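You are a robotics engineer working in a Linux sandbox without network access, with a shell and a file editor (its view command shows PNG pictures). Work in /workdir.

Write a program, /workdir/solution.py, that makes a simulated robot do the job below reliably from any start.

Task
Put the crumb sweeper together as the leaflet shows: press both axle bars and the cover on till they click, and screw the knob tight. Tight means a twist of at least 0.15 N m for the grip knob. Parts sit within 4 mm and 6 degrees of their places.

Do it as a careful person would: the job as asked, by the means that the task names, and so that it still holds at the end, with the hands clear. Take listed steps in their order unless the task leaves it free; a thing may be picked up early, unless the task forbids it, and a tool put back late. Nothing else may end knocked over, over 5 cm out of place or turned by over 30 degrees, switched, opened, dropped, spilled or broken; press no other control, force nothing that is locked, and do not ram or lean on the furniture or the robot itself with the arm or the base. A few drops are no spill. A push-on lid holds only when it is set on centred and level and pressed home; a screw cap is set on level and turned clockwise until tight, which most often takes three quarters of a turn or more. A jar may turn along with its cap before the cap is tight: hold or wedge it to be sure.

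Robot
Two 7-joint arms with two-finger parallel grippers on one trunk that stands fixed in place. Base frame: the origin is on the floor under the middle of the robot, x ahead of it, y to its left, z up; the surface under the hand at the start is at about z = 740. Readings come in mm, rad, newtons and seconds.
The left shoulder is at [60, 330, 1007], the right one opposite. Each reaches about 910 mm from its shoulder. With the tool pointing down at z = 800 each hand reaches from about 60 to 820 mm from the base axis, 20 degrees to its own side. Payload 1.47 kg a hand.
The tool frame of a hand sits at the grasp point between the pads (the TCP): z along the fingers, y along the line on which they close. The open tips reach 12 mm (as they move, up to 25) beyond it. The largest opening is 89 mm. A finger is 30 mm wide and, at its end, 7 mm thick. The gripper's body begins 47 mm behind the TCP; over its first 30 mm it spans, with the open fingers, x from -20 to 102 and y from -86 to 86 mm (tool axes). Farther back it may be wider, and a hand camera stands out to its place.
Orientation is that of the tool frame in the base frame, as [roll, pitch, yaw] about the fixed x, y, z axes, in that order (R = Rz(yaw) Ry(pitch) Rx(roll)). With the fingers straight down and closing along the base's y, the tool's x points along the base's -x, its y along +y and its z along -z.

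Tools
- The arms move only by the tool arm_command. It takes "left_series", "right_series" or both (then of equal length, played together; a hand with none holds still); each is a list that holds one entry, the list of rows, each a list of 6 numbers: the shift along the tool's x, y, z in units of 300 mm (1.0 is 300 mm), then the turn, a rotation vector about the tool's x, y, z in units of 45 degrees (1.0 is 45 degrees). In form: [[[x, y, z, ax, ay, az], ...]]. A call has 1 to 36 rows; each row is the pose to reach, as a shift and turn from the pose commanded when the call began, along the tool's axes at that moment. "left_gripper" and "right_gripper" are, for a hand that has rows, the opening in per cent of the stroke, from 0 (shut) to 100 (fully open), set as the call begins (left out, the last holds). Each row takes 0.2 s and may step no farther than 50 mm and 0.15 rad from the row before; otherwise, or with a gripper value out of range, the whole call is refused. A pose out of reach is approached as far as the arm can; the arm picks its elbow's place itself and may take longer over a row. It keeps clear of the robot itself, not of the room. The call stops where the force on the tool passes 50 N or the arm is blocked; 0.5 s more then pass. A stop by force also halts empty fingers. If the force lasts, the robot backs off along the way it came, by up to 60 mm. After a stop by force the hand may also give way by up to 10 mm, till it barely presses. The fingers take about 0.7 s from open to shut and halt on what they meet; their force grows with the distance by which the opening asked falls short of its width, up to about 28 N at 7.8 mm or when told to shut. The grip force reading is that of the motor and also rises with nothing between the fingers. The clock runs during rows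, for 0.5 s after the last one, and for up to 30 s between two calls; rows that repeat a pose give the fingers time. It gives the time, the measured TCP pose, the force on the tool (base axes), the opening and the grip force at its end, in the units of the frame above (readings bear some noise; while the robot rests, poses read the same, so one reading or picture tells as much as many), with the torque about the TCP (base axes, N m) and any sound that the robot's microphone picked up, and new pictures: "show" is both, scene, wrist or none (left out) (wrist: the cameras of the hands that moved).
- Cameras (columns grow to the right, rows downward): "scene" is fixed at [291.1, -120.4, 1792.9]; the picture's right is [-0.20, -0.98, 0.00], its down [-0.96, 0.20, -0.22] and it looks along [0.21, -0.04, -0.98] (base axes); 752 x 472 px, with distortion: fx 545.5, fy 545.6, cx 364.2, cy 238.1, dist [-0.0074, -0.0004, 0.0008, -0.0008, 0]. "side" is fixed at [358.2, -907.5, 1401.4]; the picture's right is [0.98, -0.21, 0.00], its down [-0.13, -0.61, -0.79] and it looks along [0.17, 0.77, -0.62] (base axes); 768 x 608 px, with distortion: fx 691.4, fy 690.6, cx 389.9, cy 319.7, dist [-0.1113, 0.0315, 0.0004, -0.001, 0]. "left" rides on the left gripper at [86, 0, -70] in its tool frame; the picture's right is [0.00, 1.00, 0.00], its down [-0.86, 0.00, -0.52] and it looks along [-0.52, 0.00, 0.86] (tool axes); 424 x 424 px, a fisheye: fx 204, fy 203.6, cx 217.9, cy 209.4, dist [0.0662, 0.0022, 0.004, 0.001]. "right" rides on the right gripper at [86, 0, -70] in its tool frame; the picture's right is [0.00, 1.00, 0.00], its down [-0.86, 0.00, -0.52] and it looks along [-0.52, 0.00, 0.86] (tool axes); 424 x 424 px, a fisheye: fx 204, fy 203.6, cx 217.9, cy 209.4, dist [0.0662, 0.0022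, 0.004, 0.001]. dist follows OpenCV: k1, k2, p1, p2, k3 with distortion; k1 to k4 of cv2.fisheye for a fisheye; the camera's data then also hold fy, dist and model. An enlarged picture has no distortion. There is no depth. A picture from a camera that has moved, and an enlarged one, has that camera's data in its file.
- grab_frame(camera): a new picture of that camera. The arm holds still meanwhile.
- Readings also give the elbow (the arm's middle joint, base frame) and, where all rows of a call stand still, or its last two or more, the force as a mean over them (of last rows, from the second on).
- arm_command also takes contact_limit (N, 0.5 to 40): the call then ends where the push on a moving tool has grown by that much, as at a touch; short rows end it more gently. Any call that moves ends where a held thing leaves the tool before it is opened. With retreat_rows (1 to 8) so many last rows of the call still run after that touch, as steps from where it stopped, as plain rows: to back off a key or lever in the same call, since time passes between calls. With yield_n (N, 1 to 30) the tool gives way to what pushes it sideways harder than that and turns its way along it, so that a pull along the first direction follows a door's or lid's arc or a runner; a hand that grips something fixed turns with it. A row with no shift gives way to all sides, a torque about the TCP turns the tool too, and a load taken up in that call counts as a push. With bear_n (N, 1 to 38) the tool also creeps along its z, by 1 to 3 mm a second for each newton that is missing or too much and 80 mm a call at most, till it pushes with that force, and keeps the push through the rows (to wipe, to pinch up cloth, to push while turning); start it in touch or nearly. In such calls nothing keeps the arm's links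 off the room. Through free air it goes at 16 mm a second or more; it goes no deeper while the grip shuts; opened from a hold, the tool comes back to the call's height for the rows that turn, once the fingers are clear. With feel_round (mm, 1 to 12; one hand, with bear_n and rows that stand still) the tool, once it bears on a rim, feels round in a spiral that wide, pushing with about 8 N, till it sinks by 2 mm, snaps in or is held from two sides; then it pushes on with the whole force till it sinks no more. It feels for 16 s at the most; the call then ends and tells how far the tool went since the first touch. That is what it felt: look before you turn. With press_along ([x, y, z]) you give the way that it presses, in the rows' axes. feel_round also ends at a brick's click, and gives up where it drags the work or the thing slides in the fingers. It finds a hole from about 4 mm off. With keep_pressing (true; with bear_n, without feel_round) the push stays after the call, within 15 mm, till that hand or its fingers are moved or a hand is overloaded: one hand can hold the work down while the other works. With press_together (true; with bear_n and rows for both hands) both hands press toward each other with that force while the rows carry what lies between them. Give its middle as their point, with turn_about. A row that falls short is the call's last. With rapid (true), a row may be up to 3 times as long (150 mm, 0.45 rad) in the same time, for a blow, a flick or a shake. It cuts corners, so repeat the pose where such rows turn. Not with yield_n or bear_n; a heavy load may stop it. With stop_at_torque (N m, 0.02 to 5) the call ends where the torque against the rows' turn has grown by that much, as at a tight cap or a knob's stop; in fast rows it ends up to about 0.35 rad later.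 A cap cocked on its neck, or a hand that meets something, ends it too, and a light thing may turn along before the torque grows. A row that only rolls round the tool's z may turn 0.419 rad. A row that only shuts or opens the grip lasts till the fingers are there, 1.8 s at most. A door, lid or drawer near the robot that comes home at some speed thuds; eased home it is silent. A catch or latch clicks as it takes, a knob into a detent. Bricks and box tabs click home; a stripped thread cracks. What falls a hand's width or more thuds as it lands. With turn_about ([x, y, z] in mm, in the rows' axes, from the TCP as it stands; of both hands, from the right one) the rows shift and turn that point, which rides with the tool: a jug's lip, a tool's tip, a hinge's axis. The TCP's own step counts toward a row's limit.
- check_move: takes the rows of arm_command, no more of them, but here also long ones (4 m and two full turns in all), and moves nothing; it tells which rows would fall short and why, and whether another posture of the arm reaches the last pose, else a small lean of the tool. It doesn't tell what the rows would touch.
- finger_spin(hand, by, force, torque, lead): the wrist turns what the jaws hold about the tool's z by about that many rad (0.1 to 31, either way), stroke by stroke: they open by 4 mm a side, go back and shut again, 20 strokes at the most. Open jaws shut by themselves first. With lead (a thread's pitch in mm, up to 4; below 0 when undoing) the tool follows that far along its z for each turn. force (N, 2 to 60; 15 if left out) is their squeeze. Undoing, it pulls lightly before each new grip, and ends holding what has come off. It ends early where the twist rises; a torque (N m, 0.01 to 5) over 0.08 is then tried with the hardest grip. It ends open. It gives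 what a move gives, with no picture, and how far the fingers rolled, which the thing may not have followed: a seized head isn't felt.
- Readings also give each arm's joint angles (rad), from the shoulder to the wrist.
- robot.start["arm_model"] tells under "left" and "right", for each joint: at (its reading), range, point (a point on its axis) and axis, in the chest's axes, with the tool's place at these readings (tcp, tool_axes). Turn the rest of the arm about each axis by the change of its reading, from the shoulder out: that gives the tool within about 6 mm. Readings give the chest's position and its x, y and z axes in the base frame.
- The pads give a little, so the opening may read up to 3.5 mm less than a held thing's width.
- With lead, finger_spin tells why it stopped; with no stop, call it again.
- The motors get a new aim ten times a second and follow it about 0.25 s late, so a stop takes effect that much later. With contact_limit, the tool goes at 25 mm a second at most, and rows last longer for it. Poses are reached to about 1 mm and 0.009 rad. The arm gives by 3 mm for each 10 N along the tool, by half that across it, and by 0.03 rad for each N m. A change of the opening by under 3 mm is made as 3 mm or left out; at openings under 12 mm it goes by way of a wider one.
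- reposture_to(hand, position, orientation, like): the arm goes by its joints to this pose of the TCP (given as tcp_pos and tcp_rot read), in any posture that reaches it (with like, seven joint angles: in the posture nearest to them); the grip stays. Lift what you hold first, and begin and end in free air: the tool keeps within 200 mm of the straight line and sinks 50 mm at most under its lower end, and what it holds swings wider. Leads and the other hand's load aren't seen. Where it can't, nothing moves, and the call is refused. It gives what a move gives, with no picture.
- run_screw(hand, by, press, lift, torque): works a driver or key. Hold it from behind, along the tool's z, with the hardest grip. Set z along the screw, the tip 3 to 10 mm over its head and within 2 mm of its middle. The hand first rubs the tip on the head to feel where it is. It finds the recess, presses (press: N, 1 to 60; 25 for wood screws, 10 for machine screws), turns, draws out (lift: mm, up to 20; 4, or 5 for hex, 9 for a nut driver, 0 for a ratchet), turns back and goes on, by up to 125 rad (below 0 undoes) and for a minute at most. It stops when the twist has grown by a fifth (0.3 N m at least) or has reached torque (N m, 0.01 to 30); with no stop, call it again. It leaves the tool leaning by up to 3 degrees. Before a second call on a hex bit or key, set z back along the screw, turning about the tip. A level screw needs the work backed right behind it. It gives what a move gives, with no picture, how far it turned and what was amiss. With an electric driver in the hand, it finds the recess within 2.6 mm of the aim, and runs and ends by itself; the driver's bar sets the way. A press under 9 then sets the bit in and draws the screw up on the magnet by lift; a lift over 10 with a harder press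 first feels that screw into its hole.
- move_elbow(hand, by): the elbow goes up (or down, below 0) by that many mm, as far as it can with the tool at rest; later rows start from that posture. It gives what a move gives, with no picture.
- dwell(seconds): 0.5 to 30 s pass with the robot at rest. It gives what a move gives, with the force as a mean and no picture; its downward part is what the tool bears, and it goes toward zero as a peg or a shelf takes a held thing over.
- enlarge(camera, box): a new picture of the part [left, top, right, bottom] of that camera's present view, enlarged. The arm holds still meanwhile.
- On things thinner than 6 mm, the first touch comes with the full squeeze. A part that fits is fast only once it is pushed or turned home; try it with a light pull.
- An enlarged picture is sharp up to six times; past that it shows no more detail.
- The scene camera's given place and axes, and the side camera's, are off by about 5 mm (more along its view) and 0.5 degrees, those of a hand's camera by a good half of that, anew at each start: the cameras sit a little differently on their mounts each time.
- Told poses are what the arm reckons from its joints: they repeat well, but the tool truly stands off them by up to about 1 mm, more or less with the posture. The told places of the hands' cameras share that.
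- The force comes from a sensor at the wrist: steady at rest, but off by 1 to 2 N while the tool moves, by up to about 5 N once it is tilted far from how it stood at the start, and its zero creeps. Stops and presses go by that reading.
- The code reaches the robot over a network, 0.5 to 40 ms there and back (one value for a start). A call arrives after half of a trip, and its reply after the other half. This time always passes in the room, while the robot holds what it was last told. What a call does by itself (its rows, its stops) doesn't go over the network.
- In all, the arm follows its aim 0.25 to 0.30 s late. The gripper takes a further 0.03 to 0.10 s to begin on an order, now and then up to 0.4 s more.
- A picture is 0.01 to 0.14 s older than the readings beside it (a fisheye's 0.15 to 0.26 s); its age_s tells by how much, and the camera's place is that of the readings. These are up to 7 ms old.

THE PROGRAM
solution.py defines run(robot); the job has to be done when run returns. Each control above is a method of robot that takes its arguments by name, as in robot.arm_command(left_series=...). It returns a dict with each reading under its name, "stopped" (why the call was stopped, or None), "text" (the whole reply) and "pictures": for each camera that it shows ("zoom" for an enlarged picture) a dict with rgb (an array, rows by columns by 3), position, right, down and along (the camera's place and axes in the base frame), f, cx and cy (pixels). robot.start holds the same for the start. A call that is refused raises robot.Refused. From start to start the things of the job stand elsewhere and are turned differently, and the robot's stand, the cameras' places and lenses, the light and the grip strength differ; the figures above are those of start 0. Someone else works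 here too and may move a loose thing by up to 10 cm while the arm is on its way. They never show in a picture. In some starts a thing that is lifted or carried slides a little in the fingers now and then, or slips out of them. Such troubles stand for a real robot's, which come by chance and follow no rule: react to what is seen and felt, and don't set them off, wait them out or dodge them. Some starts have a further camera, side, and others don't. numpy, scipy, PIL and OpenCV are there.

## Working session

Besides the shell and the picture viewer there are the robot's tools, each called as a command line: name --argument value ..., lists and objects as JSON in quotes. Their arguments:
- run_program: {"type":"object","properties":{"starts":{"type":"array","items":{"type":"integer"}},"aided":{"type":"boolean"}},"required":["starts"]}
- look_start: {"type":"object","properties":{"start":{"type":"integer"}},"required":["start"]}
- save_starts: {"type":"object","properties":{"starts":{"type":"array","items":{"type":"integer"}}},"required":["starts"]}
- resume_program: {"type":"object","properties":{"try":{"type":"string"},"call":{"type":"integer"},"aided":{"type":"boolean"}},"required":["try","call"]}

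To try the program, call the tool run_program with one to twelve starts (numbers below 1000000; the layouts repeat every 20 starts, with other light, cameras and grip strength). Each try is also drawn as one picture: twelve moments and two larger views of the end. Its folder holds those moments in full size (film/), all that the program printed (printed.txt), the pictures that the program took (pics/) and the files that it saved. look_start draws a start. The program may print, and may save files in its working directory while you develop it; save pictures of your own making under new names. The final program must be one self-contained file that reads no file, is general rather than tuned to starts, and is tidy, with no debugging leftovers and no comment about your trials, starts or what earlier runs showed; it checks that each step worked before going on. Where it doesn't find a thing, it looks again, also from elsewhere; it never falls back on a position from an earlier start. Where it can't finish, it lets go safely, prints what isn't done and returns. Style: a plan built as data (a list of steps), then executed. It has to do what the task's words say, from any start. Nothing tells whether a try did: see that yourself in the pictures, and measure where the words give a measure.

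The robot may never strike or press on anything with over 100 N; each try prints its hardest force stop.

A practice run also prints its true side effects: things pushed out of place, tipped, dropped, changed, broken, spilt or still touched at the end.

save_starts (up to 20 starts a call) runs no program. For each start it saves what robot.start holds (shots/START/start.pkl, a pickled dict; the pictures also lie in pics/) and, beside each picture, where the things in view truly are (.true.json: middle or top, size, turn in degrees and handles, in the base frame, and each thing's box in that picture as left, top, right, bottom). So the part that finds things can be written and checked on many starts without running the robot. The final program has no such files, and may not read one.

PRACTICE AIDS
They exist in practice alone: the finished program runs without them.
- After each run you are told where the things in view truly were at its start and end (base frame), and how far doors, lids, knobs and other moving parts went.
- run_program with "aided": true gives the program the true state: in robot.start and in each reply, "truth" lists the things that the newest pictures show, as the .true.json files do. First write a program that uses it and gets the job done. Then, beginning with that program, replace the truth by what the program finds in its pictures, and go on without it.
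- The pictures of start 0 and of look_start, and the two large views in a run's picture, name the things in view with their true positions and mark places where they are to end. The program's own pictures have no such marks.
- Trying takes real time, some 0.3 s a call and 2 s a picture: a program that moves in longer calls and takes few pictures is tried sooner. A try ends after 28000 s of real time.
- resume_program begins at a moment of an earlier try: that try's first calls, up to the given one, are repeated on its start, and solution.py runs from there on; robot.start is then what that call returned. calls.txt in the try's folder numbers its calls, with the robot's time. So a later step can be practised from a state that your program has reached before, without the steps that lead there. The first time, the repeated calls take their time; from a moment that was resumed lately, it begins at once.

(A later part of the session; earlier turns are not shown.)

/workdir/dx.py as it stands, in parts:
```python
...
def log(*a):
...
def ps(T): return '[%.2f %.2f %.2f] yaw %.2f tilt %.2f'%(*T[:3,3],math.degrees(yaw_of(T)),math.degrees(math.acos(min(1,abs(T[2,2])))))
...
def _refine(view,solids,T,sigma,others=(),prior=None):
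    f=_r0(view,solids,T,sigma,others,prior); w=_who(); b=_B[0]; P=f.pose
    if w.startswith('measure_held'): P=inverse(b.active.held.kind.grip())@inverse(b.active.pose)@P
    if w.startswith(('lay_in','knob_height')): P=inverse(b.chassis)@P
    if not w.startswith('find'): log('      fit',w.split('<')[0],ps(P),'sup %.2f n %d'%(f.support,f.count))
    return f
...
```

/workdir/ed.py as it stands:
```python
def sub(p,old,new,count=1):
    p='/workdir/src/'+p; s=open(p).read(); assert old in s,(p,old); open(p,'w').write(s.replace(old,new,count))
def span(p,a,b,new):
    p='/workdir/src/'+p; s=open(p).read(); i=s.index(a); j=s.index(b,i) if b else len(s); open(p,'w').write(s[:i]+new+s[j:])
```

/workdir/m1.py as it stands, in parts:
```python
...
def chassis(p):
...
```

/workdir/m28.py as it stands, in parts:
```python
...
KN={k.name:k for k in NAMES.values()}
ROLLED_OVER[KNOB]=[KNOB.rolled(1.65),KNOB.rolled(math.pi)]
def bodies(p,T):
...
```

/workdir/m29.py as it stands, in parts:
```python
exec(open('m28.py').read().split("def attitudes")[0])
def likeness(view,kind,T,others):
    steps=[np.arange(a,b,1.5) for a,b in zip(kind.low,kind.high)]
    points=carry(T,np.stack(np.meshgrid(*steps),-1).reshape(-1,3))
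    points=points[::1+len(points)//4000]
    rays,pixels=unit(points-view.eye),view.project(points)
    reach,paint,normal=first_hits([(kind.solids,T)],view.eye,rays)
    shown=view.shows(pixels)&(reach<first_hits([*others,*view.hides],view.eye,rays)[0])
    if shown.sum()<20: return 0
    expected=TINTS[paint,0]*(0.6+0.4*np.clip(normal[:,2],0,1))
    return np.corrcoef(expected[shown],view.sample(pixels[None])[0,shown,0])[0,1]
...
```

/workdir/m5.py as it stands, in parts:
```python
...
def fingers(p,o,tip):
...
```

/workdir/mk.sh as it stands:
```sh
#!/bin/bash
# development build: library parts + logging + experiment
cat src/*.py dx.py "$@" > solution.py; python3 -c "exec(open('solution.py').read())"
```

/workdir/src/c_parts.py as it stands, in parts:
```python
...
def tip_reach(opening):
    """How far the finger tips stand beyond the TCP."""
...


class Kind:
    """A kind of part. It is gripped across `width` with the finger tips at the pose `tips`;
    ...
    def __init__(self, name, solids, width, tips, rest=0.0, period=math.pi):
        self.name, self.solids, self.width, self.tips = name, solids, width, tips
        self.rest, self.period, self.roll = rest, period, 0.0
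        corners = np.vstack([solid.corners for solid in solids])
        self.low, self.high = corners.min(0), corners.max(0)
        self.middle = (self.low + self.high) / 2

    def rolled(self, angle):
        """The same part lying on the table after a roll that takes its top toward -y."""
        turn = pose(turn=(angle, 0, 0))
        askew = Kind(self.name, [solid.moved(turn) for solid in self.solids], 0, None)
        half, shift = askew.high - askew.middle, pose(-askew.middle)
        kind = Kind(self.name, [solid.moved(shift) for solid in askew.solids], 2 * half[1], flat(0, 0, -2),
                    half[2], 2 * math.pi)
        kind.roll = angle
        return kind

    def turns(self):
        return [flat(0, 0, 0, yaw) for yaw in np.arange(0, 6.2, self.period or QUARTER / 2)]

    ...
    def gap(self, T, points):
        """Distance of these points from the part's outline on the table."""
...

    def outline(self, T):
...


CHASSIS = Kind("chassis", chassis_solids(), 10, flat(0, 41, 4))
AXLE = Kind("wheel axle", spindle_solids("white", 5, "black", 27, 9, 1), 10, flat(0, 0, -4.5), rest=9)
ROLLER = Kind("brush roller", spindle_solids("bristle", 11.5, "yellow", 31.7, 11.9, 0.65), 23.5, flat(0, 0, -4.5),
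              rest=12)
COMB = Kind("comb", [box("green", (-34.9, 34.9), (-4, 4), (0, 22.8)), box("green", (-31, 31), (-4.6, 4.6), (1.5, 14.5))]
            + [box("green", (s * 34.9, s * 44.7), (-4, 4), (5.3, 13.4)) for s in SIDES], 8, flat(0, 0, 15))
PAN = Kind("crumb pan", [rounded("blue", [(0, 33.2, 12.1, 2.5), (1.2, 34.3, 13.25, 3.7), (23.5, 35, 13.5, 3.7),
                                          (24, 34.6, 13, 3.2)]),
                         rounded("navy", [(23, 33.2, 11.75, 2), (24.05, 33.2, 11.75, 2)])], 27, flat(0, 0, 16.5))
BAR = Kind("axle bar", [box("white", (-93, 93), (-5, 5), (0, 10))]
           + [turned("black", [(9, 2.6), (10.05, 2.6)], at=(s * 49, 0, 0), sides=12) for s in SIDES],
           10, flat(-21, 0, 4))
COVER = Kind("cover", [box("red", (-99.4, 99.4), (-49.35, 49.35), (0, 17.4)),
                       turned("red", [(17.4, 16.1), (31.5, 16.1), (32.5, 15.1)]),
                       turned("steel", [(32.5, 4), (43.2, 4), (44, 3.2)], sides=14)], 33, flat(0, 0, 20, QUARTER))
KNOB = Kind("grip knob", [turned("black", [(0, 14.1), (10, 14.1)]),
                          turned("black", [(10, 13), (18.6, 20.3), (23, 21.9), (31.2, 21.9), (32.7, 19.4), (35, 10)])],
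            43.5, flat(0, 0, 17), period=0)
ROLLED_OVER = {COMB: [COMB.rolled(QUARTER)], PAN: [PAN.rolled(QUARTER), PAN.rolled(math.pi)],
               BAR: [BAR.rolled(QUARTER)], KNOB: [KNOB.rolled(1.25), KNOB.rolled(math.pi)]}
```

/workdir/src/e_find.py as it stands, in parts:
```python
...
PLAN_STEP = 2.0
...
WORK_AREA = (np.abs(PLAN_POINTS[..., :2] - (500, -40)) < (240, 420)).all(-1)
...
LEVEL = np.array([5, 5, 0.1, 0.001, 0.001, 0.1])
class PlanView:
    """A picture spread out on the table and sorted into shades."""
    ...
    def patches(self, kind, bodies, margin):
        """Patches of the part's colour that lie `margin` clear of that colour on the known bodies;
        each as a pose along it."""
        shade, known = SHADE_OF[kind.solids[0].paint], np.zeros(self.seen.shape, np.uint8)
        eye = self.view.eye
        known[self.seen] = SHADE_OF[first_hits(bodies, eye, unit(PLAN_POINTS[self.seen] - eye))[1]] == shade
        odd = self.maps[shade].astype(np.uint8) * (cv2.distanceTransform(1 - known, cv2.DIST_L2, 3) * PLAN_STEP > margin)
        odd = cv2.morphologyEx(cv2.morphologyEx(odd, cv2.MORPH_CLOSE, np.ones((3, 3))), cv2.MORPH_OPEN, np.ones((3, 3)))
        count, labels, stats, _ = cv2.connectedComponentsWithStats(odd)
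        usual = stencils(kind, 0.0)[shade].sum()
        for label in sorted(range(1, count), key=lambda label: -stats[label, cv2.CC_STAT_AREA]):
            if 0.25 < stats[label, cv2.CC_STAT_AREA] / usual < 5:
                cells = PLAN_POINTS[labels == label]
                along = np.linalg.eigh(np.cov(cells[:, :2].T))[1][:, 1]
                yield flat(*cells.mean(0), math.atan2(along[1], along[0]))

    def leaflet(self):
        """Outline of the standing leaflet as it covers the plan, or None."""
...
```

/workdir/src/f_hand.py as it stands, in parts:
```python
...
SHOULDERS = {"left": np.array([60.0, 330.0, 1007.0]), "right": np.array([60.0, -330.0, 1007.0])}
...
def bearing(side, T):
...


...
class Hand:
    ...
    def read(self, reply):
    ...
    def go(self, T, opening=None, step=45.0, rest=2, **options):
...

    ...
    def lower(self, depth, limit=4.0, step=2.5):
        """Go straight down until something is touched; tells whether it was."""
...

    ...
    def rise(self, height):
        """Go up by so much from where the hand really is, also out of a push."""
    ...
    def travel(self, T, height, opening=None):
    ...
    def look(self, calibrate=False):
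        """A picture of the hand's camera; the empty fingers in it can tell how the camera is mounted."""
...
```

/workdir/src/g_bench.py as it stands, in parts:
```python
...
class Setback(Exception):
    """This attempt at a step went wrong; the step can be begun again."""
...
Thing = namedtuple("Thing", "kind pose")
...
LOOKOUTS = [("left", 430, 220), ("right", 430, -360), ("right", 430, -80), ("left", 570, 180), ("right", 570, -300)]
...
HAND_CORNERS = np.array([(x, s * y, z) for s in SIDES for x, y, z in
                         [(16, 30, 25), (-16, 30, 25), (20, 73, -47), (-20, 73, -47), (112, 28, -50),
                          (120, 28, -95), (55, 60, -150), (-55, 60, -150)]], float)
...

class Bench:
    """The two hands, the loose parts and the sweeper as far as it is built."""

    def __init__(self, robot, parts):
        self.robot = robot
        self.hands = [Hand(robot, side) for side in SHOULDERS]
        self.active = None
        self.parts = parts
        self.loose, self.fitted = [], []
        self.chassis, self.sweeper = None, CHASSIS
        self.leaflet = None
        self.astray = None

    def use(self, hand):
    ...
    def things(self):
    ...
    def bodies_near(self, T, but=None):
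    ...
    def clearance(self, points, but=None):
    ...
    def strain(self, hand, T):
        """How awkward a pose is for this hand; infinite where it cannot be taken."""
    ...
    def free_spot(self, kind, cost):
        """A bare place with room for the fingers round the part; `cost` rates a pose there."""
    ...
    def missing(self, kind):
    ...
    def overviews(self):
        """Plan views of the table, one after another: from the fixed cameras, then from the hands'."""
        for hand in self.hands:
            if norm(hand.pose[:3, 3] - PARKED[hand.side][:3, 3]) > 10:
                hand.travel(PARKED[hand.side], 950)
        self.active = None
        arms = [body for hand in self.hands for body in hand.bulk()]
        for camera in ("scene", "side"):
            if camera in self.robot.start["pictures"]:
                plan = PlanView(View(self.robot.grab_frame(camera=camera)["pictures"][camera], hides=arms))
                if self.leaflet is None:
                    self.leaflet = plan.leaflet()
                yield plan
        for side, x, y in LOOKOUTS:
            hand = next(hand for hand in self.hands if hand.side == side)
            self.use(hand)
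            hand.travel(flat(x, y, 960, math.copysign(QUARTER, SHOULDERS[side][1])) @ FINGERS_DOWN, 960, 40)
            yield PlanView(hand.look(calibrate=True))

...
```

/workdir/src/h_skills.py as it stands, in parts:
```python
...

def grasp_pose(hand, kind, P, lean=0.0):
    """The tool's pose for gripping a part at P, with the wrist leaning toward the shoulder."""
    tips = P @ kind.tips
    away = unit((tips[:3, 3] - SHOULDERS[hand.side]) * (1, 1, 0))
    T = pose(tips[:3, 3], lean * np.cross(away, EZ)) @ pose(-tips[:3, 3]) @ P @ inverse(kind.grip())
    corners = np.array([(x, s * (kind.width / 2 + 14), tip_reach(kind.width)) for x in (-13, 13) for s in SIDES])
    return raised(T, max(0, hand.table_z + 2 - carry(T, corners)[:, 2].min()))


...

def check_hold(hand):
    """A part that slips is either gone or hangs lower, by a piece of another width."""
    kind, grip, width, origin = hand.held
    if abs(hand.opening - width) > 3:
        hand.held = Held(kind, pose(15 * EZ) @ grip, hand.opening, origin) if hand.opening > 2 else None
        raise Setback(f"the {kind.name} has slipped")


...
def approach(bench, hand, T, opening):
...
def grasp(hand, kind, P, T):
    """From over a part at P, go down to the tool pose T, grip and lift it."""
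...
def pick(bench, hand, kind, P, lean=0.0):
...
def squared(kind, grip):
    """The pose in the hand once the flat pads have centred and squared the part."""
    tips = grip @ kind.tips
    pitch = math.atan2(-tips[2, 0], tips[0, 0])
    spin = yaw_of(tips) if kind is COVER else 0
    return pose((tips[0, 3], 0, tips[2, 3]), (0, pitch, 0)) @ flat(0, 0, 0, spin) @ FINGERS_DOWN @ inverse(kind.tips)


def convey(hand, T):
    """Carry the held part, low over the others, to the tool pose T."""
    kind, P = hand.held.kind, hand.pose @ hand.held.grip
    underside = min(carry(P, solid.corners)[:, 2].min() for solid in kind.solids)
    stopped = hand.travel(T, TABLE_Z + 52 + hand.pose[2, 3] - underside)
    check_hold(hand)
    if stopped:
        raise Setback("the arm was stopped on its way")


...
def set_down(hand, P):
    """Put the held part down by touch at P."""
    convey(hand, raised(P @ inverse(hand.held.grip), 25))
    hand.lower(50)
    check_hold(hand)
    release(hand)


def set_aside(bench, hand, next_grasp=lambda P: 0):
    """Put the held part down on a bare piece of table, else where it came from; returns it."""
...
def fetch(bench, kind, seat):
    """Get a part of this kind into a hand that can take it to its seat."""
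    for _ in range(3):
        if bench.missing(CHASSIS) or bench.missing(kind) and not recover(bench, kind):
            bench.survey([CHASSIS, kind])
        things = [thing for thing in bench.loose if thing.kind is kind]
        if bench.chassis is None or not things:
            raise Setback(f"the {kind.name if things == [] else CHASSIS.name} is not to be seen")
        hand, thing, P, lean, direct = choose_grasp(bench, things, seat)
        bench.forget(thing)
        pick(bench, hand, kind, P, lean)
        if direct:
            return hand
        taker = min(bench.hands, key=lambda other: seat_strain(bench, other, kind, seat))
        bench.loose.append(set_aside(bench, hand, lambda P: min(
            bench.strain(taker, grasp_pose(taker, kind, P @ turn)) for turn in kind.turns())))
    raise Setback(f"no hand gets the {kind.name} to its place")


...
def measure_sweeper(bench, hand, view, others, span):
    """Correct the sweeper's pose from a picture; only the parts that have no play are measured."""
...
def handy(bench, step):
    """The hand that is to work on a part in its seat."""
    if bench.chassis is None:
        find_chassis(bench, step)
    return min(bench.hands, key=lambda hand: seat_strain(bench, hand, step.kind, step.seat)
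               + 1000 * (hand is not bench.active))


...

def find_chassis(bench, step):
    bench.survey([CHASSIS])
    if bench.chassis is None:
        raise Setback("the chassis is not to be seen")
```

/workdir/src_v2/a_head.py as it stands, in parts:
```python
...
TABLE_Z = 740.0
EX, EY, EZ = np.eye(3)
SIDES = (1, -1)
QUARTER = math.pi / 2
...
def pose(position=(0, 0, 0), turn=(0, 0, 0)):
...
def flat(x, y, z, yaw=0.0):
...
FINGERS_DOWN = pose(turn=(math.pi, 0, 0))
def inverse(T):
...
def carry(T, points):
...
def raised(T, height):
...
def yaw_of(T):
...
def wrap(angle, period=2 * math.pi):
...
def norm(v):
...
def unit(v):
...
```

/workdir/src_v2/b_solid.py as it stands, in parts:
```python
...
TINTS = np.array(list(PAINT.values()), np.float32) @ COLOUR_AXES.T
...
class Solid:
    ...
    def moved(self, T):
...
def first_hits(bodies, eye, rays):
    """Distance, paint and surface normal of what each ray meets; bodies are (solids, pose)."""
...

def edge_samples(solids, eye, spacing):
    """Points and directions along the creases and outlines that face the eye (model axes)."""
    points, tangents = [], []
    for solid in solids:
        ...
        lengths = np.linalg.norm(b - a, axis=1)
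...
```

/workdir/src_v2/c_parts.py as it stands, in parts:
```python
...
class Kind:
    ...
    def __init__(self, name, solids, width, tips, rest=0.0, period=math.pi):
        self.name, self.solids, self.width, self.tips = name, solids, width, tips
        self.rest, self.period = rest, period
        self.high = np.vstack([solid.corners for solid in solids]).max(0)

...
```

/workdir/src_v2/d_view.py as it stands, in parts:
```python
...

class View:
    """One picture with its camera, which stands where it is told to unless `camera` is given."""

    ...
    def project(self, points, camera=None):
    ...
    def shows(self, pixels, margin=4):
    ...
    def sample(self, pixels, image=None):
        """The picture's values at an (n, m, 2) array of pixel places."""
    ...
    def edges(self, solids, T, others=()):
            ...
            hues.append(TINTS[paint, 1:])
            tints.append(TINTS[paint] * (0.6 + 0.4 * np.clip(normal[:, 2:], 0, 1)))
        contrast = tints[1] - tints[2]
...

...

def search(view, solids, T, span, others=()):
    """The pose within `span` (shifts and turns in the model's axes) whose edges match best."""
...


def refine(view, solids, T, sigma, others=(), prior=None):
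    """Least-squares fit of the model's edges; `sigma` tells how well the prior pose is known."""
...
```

View /workdir/v/a.png

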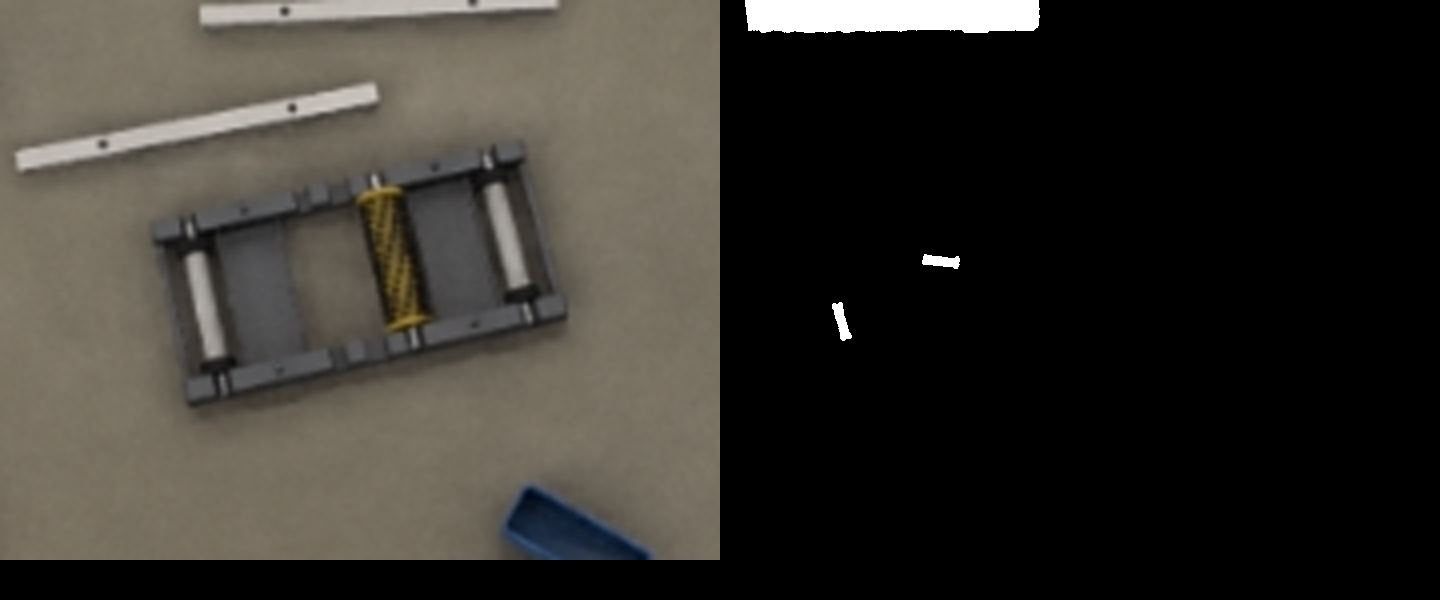

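```bash
cd /workdir; cat > src/h_strays.py <<'EOF'


# ---------------------------------------------------------------- a part that has been dropped

ANYHOW = np.array([3, 3, 3, 0.15, 0.15, 0.15])
# A part that has rolled over is turned back by its ends: their span, and how far in the fingers may go.
ENDS = {COMB.name: (70, 0), PAN.name: (70, 6), KNOB.name: (43.5, 6)}


def look_round(bench, kind, spot):
    """Look at a patch from both sides; returns the views and the rough pose of what lies there."""
    options = []
    for hand, turn, lean in itertools.product(bench.hands, kind.turns(), (0, 0.45)):
        over = leaning(hand, spot[:3, 3], lean) @ spot @ turn @ FINGERS_DOWN
        poses = [over @ flat(-40, 60 * side, -120) for side in SIDES]
        options.append((sum(bench.strain(hand, T) for T in poses) + 400 * lean, hand, poses))
    cost, hand, poses = min(options, key=lambda option: option[0])
    if cost == math.inf:
        return None
    views, rays, planes = [], [], []
    for T in poses:
        approach(bench, hand, T, 40)
        view = hand.look(calibrate=True)
        if bench.sweeper.gap(bench.chassis, spot[:3, 3]) < 60 and kind is not COVER:
            measure_sweeper(bench, hand, view, [], 20)
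        patches = PlanView(view).patches(kind, bench.bodies_near(spot), 4)
        patch = min(patches, key=lambda patch: norm((patch - spot)[:2, 3]), default=None)
        if patch is None or norm((patch - spot)[:2, 3]) > 60:
            return None
        views.append(view)
        rays.append(unit(patch[:3, 3] - view.eye))
        planes.append(np.cross(rays[-1], patch[:3, 0]))
    depths = np.linalg.lstsq(np.c_[rays[0], -rays[1]], views[1].eye - views[0].eye, rcond=None)[0]
    middle = np.mean([view.eye + depth * ray for view, depth, ray in zip(views, depths, rays)], 0)
    x, y, z = unit(np.cross(*planes)) if kind.period else EX
    return views, flat(*middle, math.atan2(y, x)) @ pose(turn=(0, -math.asin(z), 0))


def lies_free(bench, thing):
    return bench.clearance(thing.kind.outline(thing.pose)) > 10


def size_up(bench, kind, views, rough):
    """Which way up the part lies, and where exactly; None if the views show no such part."""
    others, span = bench.bodies_near(rough), (max(8, 0.6 * kind.high[0]), max(8, 0.4 * kind.high[1]), 0, 0, 0, 0.2)

    def fitted(lying, T, sigma):
        T, fits = search(views[0], lying.solids, T, span, others), []
        for view in views * 3:
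            fits.append(refine(view, lying.solids, T, sigma, others))
            T = fits[-1].pose
        score = sum(fit.count * (2 * fit.support - 1) + 100 * view.likeness(lying, T, others)
                    for view, fit in zip(views, fits[-2:]))
        return score, (fits[-1].support + fits[-2].support) / 2, Thing(lying, T)

    ways = [(kind, np.eye(4))] + list(itertools.product(ROLLED_OVER.get(kind, []), kind.turns()))
    tried = [fitted(lying, rough @ turn @ pose(-lying.middle), ANYHOW) for lying, turn in ways]
    _, support, thing = max(tried, key=lambda result: result[0])
    if lies_free(bench, thing):
        x, y, _ = carry(thing.pose, thing.kind.middle)
        tried = [fitted(lying, flat(x, y, bench.active.table_z + lying.rest, yaw_of(rough)) @ turn, LEVEL)
                 for lying, turn in ways]
        _, support, thing = max(tried, key=lambda result: result[0])
    return thing if support > 0.5 else None


def find_stray(bench, kind):
    for plan in bench.overviews():
        for spot in plan.patches(kind, [(thing.kind.solids, thing.pose) for thing in bench.things()], 10):
            sighting = look_round(bench, kind, spot)
            thing = sighting and size_up(bench, kind, *sighting)
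            if thing:
                return thing
    return None


def lift_off(bench, kind, P):
    """Take a part up as it lies, at the place along it where the fingers have most room."""
    others, options = bench.bodies_near(P), []
    tips = np.array([(x, s * (kind.width / 2 + y), tip_reach(kind.width))
                     for x in np.linspace(-15, 15, 7) for y in (2, 6, 11) for s in SIDES])
    slides = [0] if kind is COVER else np.linspace(-1, 1, 7) * max(0, kind.high[0] - 25)
    for hand, yaw, slide, lean in itertools.product(bench.hands, (0, math.pi), slides, (0, 0.3)):
        T = grasp_pose(hand, kind, P @ flat(slide, 0, 0, yaw), lean)
        points = carry(T, tips)
        short = max(0, (heights(others, points) + 1.5 - points[:, 2]).max())
        T = raised(T, short)
        cost = bench.strain(hand, T) + 30 * short + 4 * max(0, 50 - headroom(T)) + abs(slide) + 400 * lean
        options.append((cost + 40 * (hand is not bench.active), hand, T))
    cost, hand, T = min(options, key=lambda option: option[0])
    if cost == math.inf:
        raise Setback(f"the {kind.name} is out of reach")
    approach(bench, hand, T @ flat(0, 0, -40), kind.width + 10)
    hand.go(T @ flat(0, 0, kind.tips[2, 3] - kind.high[2] - 2), step=10)
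    hand.go(raised(T, hand.aim[2, 3] - T[2, 3]), rest=0)
    grasp(hand, kind, P, T)
    return hand


def stand_up(bench, hand):
    """Lay the held part down top toward the shoulder, take it with the hand leaning far back,
    and swing the hand forward. A bar is just tipped out of the fingers."""
    kind = lying = hand.held.kind
    back = pose(turn=(-0.95, 0, 0))
    if lying.name in ENDS:
        span, depth = ENDS[lying.name]
        tips = pose((0, depth, 0), (1.08, 0, 0)) @ flat(0, 0, 0, QUARTER)
        kind, back = Kind(lying.name, lying.solids, span, tips, lying.rest, lying.period), pose(turn=(-1.47, 0, 0))
    grip = hand.held.grip if kind is lying else kind.grip()

    def awkwardness(P):
        poses = [P @ inverse(grip), P @ back @ inverse(grip)]
        corners = np.vstack([carry(T, (HAND_CORNERS[:, None] + HAND_CORNERS).reshape(-1, 3) / 2) for T in poses])
        room = bench.clearance(corners[corners[:, 2] < TABLE_Z + 55])
        askew = abs(wrap(yaw_of(P) + QUARTER - bearing(hand.side, P @ FINGERS_DOWN), 2 * math.pi))
        near = 450 - norm((P[:3, 3] - SHOULDERS[hand.side])[:2])
        return sum(bench.strain(hand, T) for T in poses) + 10 * max(0, 25 - room) + 60 * askew + max(0, near)

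    if kind is lying:
        P = bench.free_spot(lying, awkwardness)
    else:
        pick(bench, hand, kind, set_aside(bench, hand, awkwardness).pose)
        P = hand.held.origin
    set_down(hand, raised(P @ back, hand.table_z - underside(kind, P @ back)))


def recover(bench, kind):
    """Bring a missing part to stand free and upright on the table; tells whether it now does."""
    for _ in range(5):
        thing = find_stray(bench, kind)
        if thing is None:
            break
        if not lies_free(bench, thing):
            set_aside(bench, lift_off(bench, *thing))
        elif thing.kind is not kind:
            stand_up(bench, lift_off(bench, *thing))
        else:
            bench.loose.append(thing)
            return True
    return False
EOF
python3 - <<'EOF'
exec(open('/workdir/ed.py').read())
sub('b_solid.py','''def edge_samples(''','''def heights(bodies, points):
    """The height of whatever lies topmost at each of these places."""
    eye = points.mean(0) + 1e4 * EZ
    return np.maximum(eye[2] - first_hits(bodies, eye, unit(points - eye))[0], TABLE_Z)


def edge_samples(''')
sub('c_parts.py','''        self.rest, self.period, self.roll = rest, period, 0.0
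''','''        self.rest, self.period = rest, period
''')
span('c_parts.py','''        kind = Kind(self.name, [solid.moved(shift)''','''    def turns(self)''','''        return Kind(self.name, [solid.moved(shift) for solid in askew.solids], 2 * half[1], flat(0, 0, -2),
                    half[2], 2 * math.pi)

''')
sub('c_parts.py','KNOB.rolled(1.25)','KNOB.rolled(1.65)')
sub('d_view.py','''def search(view''','''    def likeness(self, kind, T, others):
        """How well the picture's light and dark go with those of a part at T, from -1 to 1."""
        points = carry(T, np.random.default_rng(0).uniform(kind.low, kind.high, (3000, 3)))
        rays, pixels = unit(points - self.eye), self.project(points)
        reach, paint, normal = first_hits([(kind.solids, T)], self.eye, rays)
        shown = self.shows(pixels) & (reach < first_hits([*others, *self.hides], self.eye, rays)[0])
        both = np.array([shaded(paint, normal)[shown, 0], self.sample(pixels[None])[0, shown, 0]])
        both -= both.sum(1, keepdims=True) / max(shown.sum(), 1)
        return float(unit(both[0]) @ unit(both[1]))


def search(view''')
sub('d_view.py','''.sum(2)


    def likeness''','''.sum(2)

    def likeness''')
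sub('d_view.py','''tints.append(TINTS[paint] * (0.6 + 0.4 * np.clip(normal[:, 2:], 0, 1)))''','''tints.append(shaded(paint, normal))''')
sub('d_view.py','''class View:''','''def shaded(paint, normal):
    return TINTS[paint] * (0.6 + 0.4 * np.clip(normal[:, 2:], 0, 1))


class View:''')
sub('e_find.py','''        odd = self.maps[shade].astype(np.uint8) * (cv2.distanceTransform(1 - known, cv2.DIST_L2, 3) * PLAN_STEP > margin)
''','''        clear = cv2.distanceTransform(1 - known, cv2.DIST_L2, 3) > margin / PLAN_STEP
        odd = self.maps[shade].astype(np.uint8) * clear
''')
sub('e_find.py','''/ usual < 5:''','''/ usual < 5 and WORK_AREA[labels == label].any():''')
sub('g_bench.py','''        self.astray = None
''','')
sub('g_bench.py','''class Bench:''','''def headroom(T):
    """How far the hand, all but its fingers, stays over the table at this pose."""
    return carry(T, HAND_CORNERS[HAND_CORNERS[:, 2] < 0])[:, 2].min() - TABLE_Z


class Bench:''')
span('g_bench.py','''        for camera in ("scene", "side"):''','''        for side, x, y in LOOKOUTS''','''        pictures = [self.robot.grab_frame(camera=camera)["pictures"][camera]
                    for camera in ("scene", "side") if camera in self.robot.start["pictures"]]
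        for picture in pictures:
            plan = PlanView(View(picture, hides=arms))
            if self.leaflet is None:
                self.leaflet = plan.leaflet()
            yield plan
''')
span('h_skills.py','''def grasp_pose(''','''    corners = np.array([(x, s * (kind.width / 2 + 14)''','''def leaning(hand, point, lean):
    """The tilt about a point that brings the wrist nearer to the shoulder."""
    away = unit((point - SHOULDERS[hand.side]) * (1, 1, 0))
    return pose(point, lean * np.cross(away, EZ)) @ pose(-point)


def grasp_pose(hand, kind, P, lean=0.0):
    """The tool's pose for gripping a part at P."""
    T = leaning(hand, (P @ kind.tips)[:3, 3], lean) @ P @ inverse(kind.grip())
''')
span('h_skills.py','''    pitch = math.atan2(-tips[2, 0], tips[0, 0])''','''    return pose((tips[0, 3], 0''','''    pitch = math.atan(-tips[2, 0] / tips[0, 0])
    spin = yaw_of(tips) if kind is COVER else math.pi * (tips[0, 0] < 0)
''')
span('h_skills.py','''def convey(''','''    check_hold(hand)
    if stopped''','''def underside(kind, P):
    return min(carry(P, solid.corners)[:, 2].min() for solid in kind.solids)


def convey(hand, T):
    """Carry the held part, low over the others, to the tool pose T."""
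    hanging = hand.pose[2, 3] - underside(hand.held.kind, hand.pose @ hand.held.grip)
    stopped = hand.travel(T, TABLE_Z + 52 + hanging)
''')
sub('h_skills.py','''    hand.lower(50)
''','''    hand.lower(min(50, headroom(hand.aim) - 8))
''')
sub('h_skills.py','''        if bench.missing(CHASSIS) or bench.missing(kind) and not recover(bench, kind):
''','''        if bench.missing(CHASSIS):
            find_chassis(bench)
        if bench.missing(kind) and not recover(bench, kind):
''')
sub('h_skills.py','def find_chassis(bench, step):','def find_chassis(bench, step=None):')
sub('h_skills.py','        find_chassis(bench, step)','        find_chassis(bench)')
EOF
grep -n "LOOKOUTS" src/*.py; python3 -c "exec(open('dv.py').read())"
```

```text
src/g_bench.py:17:LOOKOUTS = [("left", 430, 220), ("right", 430, -360), ("right", 430, -80), ("left", 570, 180), ("right", 570, -300)]
src/g_bench.py:131:        for side, x, y in LOOKOUTS:
```

```bash
cd /workdir; python3 - <<'EOF'
exec(open('/workdir/ed.py').read())
span('h_strays.py','''    approach(bench, hand, T @ flat(0, 0, -40)''','''    grasp(hand, kind, P, T)''','''    approach(bench, hand, raised(T, 50), kind.width + 10)
    hand.go(raised(T, kind.high[2] - kind.tips[2, 3] + 12), rest=0)
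''')
EOF
cat > e6.py <<'EOF'

# injected drops, with the program's own recovery
import random
_seen=set(); _rnd=[None]
MODES={AXLE:'on',ROLLER:'on',COMB:'tip',PAN:'on',BAR:'tip on',COVER:'on',KNOB:'tip'}
def _drop(bench,hand,kind,seat,mode,rnd):
    grip=hand.held.grip
    if mode=='tip':
        Q=bench.free_spot(kind,lambda P:bench.strain(hand,P@inverse(grip)))
        T=raised(Q@inverse(grip),45); convey(hand,T)
        s=1 if (T[:3,1]@(T[:3,3]-SHOULDERS[hand.side]))<0 else -1
        c=(T@grip)[:3,3]
        hand.go(pose(c,s*(1.2 if kind is KNOB else 1.05)*T[:3,0])@pose(-c)@T)
    else:
        Q=bench.chassis@flat(rnd.uniform(-100,100),rnd.uniform(-55,55),0,0)
        Q=min([Q@flat(0,0,52-kind.low[2],yaw_of(seat)+rnd.uniform(-.5,.5))@t for t in kind.turns()],key=lambda U:bench.strain(hand,U@inverse(grip)))
        if bench.strain(hand,Q@inverse(grip))==math.inf: return False
        convey(hand,Q@inverse(grip))
    hand.grip(kind.width+25); hand.held=None; hand.rise(40)
    log('DROPPED',kind.name,mode); return True
_f0=fetch
def fetch(bench,kind,seat):
    hand=_f0(bench,kind,seat)
    if _rnd[0] is None: _rnd[0]=random.Random(int(abs(bench.chassis[0,3]*1000)))
    key=(kind.name,tuple(seat[:2,3]))
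    if key not in _seen:
        _seen.add(key)
        if kind in MODES and _drop(bench,hand,kind,seat,_rnd[0].choice(MODES[kind].split()),_rnd[0]): raise Setback('injected')
    return hand
EOF
cat >> dx.py <<'EOF'
_NAME={AXLE.name:'wheel',ROLLER.name:'roller',COMB.name:'comb',PAN.name:'pan',BAR.name:'bar',COVER.name:'cover',KNOB.name:'knob'}
_su0=size_up
def size_up(bench,kind,views,rough):
    t=_su0(bench,kind,views,rough); tr=[q for q in getattr(bench.robot,'__dict__',{}).get('truth',[]) if _NAME[kind.name] in q['name']]
    tr=min(tr,key=lambda q:norm(np.array(q['centre'])-rough[:3,3]),default=None)
    log('STRAY',kind.name,t and ('up' if t.kind is kind else 'rolled%d'%ROLLED_OVER[kind].index(t.kind),ps(t.pose@pose(t.kind.middle)),'free' if lies_free(bench,t) else 'ON'),'truth',tr and (tr['centre'],tr['tilt']))
    return t
EOF
sed -i "s/if not w.startswith('find'): log/if not w.startswith(('find','fitted')): log/" dx.py
./mk.sh e6.py
```

```text
(no output)
```

run_program --starts '[1,3,6,8]' --aided true

```text
start 1: the program ran to its end; ended at 1286 s after 796 calls; force stops 1, the hardest at 50 N; side effects: none; picture: runs/019_start1/film.png
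truly, at the start (base frame, mm): sweeper chassis middle [415.0, -49.0, 754.0], turned -71.0 degrees; wheel axle middle [458.0, 155.0, 749.0], turned 63.0 degrees; brush roller middle [295.0, 134.0, 752.0], turned -39.0 degrees; crumb pan middle [556.0, 88.0, 752.0], turned 75.0 degrees; wheel axle middle [551.0, -114.0, 749.0], turned 31.0 degrees; brush roller middle [245.0, -43.0, 752.0], turned -4.0 degrees; crumb pan middle [576.0, 221.0, 752.0], turned -24.0 degrees; brush comb middle [342.0, 218.0, 751.0], turned -96.0 degrees; axle bar middle [610.0, -135.0, 745.0], turned 85.0 degrees; axle bar middle [295.0, -39.0, 745.0], turned -95.0 degrees; sweeper cover middle [513.0, -357.0, 762.0], turned -42.0 degrees; grip knob middle [342.0, -320.0, 757.0], turned -69.0 degrees; leaflet middle [787.0, -132.0, 873.0], turned -91.0 degrees
truly, at the end (base frame, mm): sweeper chassis middle [428.0, -60.0, 754.0], turned -71.0 degrees; wheel axle middle [404.0, 13.0, 749.0], turned -71.0 degrees; brush roller middle [422.0, -42.0, 752.0], turned -71.0 degrees; crumb pan middle [413.0, -12.0, 755.0], turned 109.0 degrees; wheel axle middle [452.0, -133.0, 749.0], turned -71.0 degrees; brush roller middle [434.0, -78.0, 752.0], turned 109.0 degrees; crumb pan middle [444.0, -106.0, 755.0], turned -71.0 degrees; brush comb middle [428.0, -60.0, 758.0], turned -71.0 degrees; axle bar middle [610.0, -135.0, 745.0], turned 85.0 degrees; axle bar middle [389.0, -73.0, 765.0], turned -71.0 degrees; sweeper cover middle [513.0, -357.0, 762.0], turned -42.0 degrees; grip knob middle [342.0, -320.0, 757.0], turned -69.0 degrees; toothpick pot middle [330.0, 765.0, 770.0], turned -90.0 degrees; white dish middle [535.0, 695.0, 748.0], turned -90.0 degrees; tasting cup middle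 [305.0, -890.0, 757.0], turned -90.0 degrees
wheel axle: injected
wheel axle: injected
brush roller: injected
brush roller: injected
comb: injected
crumb pan: injected
crumb pan: injected
crumb pan: the fingers have missed the crumb pan
crumb pan: the fingers have missed the crumb pan
axle bar: injected
axle bar: the axle bar does not click
axle bar: the axle bar does not click
axle bar: the axle bar does not click
axle bar: the axle bar does not click
axle bar: the axle bar does not click
axle bar: the axle bar does not click
Not done: press_home axle bar, lay_in axle bar, press_home axle bar, lay_in cover, press_home cover, start_thread grip knob, tighten grip knob

start 3: the program ran to its end; ended at 141 s after 82 calls; force stops 0; side effects: none; picture: runs/019_start3/film.png
truly, at the start (base frame, mm): sweeper chassis middle [529.0, -31.0, 754.0], turned -23.0 degrees; wheel axle middle [444.0, 115.0, 749.0], turned -111.0 degrees; brush roller middle [406.0, 213.0, 752.0], turned 38.0 degrees; crumb pan middle [701.0, 230.0, 752.0], turned 83.0 degrees; wheel axle middle [553.0, 301.0, 749.0], turned 178.0 degrees; brush roller middle [733.0, 64.0, 752.0], turned -15.0 degrees; crumb pan middle [706.0, -66.0, 752.0], turned -164.0 degrees; brush comb middle [672.0, 74.0, 751.0], turned -168.0 degrees; axle bar middle [373.0, -215.0, 745.0], turned 91.0 degrees; axle bar middle [335.0, 85.0, 745.0], turned 96.0 degrees; sweeper cover middle [553.0, -375.0, 762.0], turned 69.0 degrees; grip knob middle [596.0, -194.0, 757.0], turned 94.0 degrees
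truly, at the end (base frame, mm): sweeper chassis middle [529.0, -32.0, 754.0], turned -23.0 degrees; wheel axle middle [494.0, 49.0, 749.0], turned -113.0 degrees; brush roller middle [406.0, 213.0, 752.0], turned 38.0 degrees; crumb pan middle [701.0, 230.0, 752.0], turned 83.0 degrees; wheel axle middle [553.0, 301.0, 749.0], turned 178.0 degrees; brush roller middle [733.0, 64.0, 752.0], turned -15.0 degrees; crumb pan middle [706.0, -66.0, 752.0], turned -164.0 degrees; brush comb middle [672.0, 74.0, 751.0], turned -168.0 degrees; axle bar middle [373.0, -215.0, 745.0], turned 91.0 degrees; axle bar middle [335.0, 85.0, 745.0], turned 96.0 degrees; sweeper cover middle [553.0, -375.0, 762.0], turned 69.0 degrees; grip knob middle [596.0, -194.0, 757.0], turned 94.0 degrees; toothpick pot middle [430.0, 815.0, 770.0], turned -90.0 degrees; tasting cup middle [405.0, -840.0, 757.0], turned -90.0 degrees; white dish middle [635.0, 745.0, 748.0], turned -90.0 degrees; funnel lid middle [495.0, -850.0, 748.0], turned -90.0 degrees
wheel axle: the wheel axle is not where it was
wheel axle: the fingers have missed the wheel axle
wheel axle: the fingers have missed the wheel axle
wheel axle: the fingers have missed the wheel axle
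wheel axle: the fingers have missed the wheel axle
wheel axle: the fingers have missed the wheel axle
Not done: lay_in wheel axle, lay_in wheel axle, lay_in brush roller, lay_in brush roller, lay_in comb, lay_in crumb pan, lay_in crumb pan, lay_in axle bar, press_home axle bar, lay_in axle bar, press_home axle bar, lay_in cover, press_home cover, start_thread grip knob, tighten grip knob

start 6: the program ran to its end; ended at 1357 s after 851 calls; force stops 0; side effects: none; picture: runs/019_start6/film.png
truly, at the start (base frame, mm): sweeper chassis middle [381.0, -76.0, 754.0], turned 112.0 degrees; wheel axle middle [270.0, 214.0, 749.0], turned -67.0 degrees; brush roller middle [346.0, 143.0, 752.0], turned 88.0 degrees; crumb pan middle [628.0, -26.0, 752.0], turned 26.0 degrees; wheel axle middle [462.0, 139.0, 749.0], turned 82.0 degrees; brush roller middle [525.0, 37.0, 752.0], turned 137.0 degrees; crumb pan middle [431.0, 187.0, 752.0], turned -92.0 degrees; brush comb middle [456.0, 345.0, 751.0], turned 63.0 degrees; axle bar middle [368.0, 78.0, 745.0], turned -168.0 degrees; axle bar middle [275.0, -178.0, 745.0], turned -92.0 degrees; sweeper cover middle [538.0, -361.0, 762.0], turned 46.0 degrees; grip knob middle [387.0, -377.0, 757.0], turned -105.0 degrees; leaflet middle [789.0, -114.0, 873.0], turned -89.0 degrees
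truly, at the end (base frame, mm): 
wheel axle: injected
wheel axle: injected
brush roller: injected
brush roller: injected
comb: injected
crumb pan: injected
crumb pan: injected
axle bar: injected
axle bar: injected
axle bar: the axle bar does not click
axle bar: the axle bar does not click
axle bar: the axle bar does not click
axle bar: the axle bar does not click
axle bar: the axle bar does not click
axle bar: the axle bar does not click
Not done: press_home axle bar, lay_in cover, press_home cover, start_thread grip knob, tighten grip knob

start 8: the program ran to its end; ended at 844 s after 504 calls; force stops 1, the hardest at 76 N; side effects: none; picture: runs/019_start8/film.png
truly, at the start (base frame, mm): sweeper chassis middle [552.0, -123.0, 754.0], turned -93.0 degrees; wheel axle middle [391.0, 29.0, 749.0], turned 166.0 degrees; brush roller middle [677.0, -208.0, 752.0], turned -139.0 degrees; crumb pan middle [700.0, -67.0, 752.0], turned 106.0 degrees; wheel axle middle [413.0, 141.0, 749.0], turned -67.0 degrees; brush roller middle [569.0, 171.0, 752.0], turned -80.0 degrees; crumb pan middle [736.0, 51.0, 752.0], turned 14.0 degrees; brush comb middle [658.0, 35.0, 751.0], turned -133.0 degrees; axle bar middle [377.0, -118.0, 745.0], turned -120.0 degrees; axle bar middle [453.0, -181.0, 745.0], turned 91.0 degrees; sweeper cover middle [531.0, -412.0, 762.0], turned -80.0 degrees; grip knob middle [361.0, -249.0, 757.0], turned -5.0 degrees
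truly, at the end (base frame, mm): sweeper chassis middle [554.0, -119.0, 754.0], turned -93.0 degrees; wheel axle middle [551.0, -196.0, 749.0], turned 87.0 degrees; brush roller middle [555.0, -99.0, 752.0], turned -93.0 degrees; crumb pan middle [557.0, -69.0, 755.0], turned 87.0 degrees; wheel axle middle [558.0, -42.0, 749.0], turned -93.0 degrees; brush roller middle [553.0, -137.0, 752.0], turned -93.0 degrees; crumb pan middle [521.0, 118.0, 752.0], turned 134.0 degrees; brush comb middle [555.0, -119.0, 758.0], turned -93.0 degrees; axle bar middle [377.0, -118.0, 745.0], turned -120.0 degrees; axle bar middle [452.0, -182.0, 745.0], turned 90.0 degrees; sweeper cover middle [531.0, -412.0, 762.0], turned -80.0 degrees; grip knob middle [361.0, -249.0, 757.0], turned -5.0 degrees; white dish middle [635.0, 695.0, 748.0], turned -90.0 degrees; tasting cup middle [405.0, -890.0, 757.0], turned -90.0 degrees
wheel axle: injected
wheel axle: injected
brush roller: injected
brush roller: injected
comb: injected
crumb pan: injected
crumb pan: injected
crumb pan: the arm was stopped on its way
crumb pan: the fingers met something at the crumb pan
crumb pan: the fingers have missed the crumb pan
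crumb pan: the fingers have missed the crumb pan
crumb pan: the fingers have missed the crumb pan
Not done: lay_in crumb pan, lay_in axle bar, press_home axle bar, lay_in axle bar, press_home axle bar, lay_in cover, press_home cover, start_thread grip knob, tighten grip knob
```

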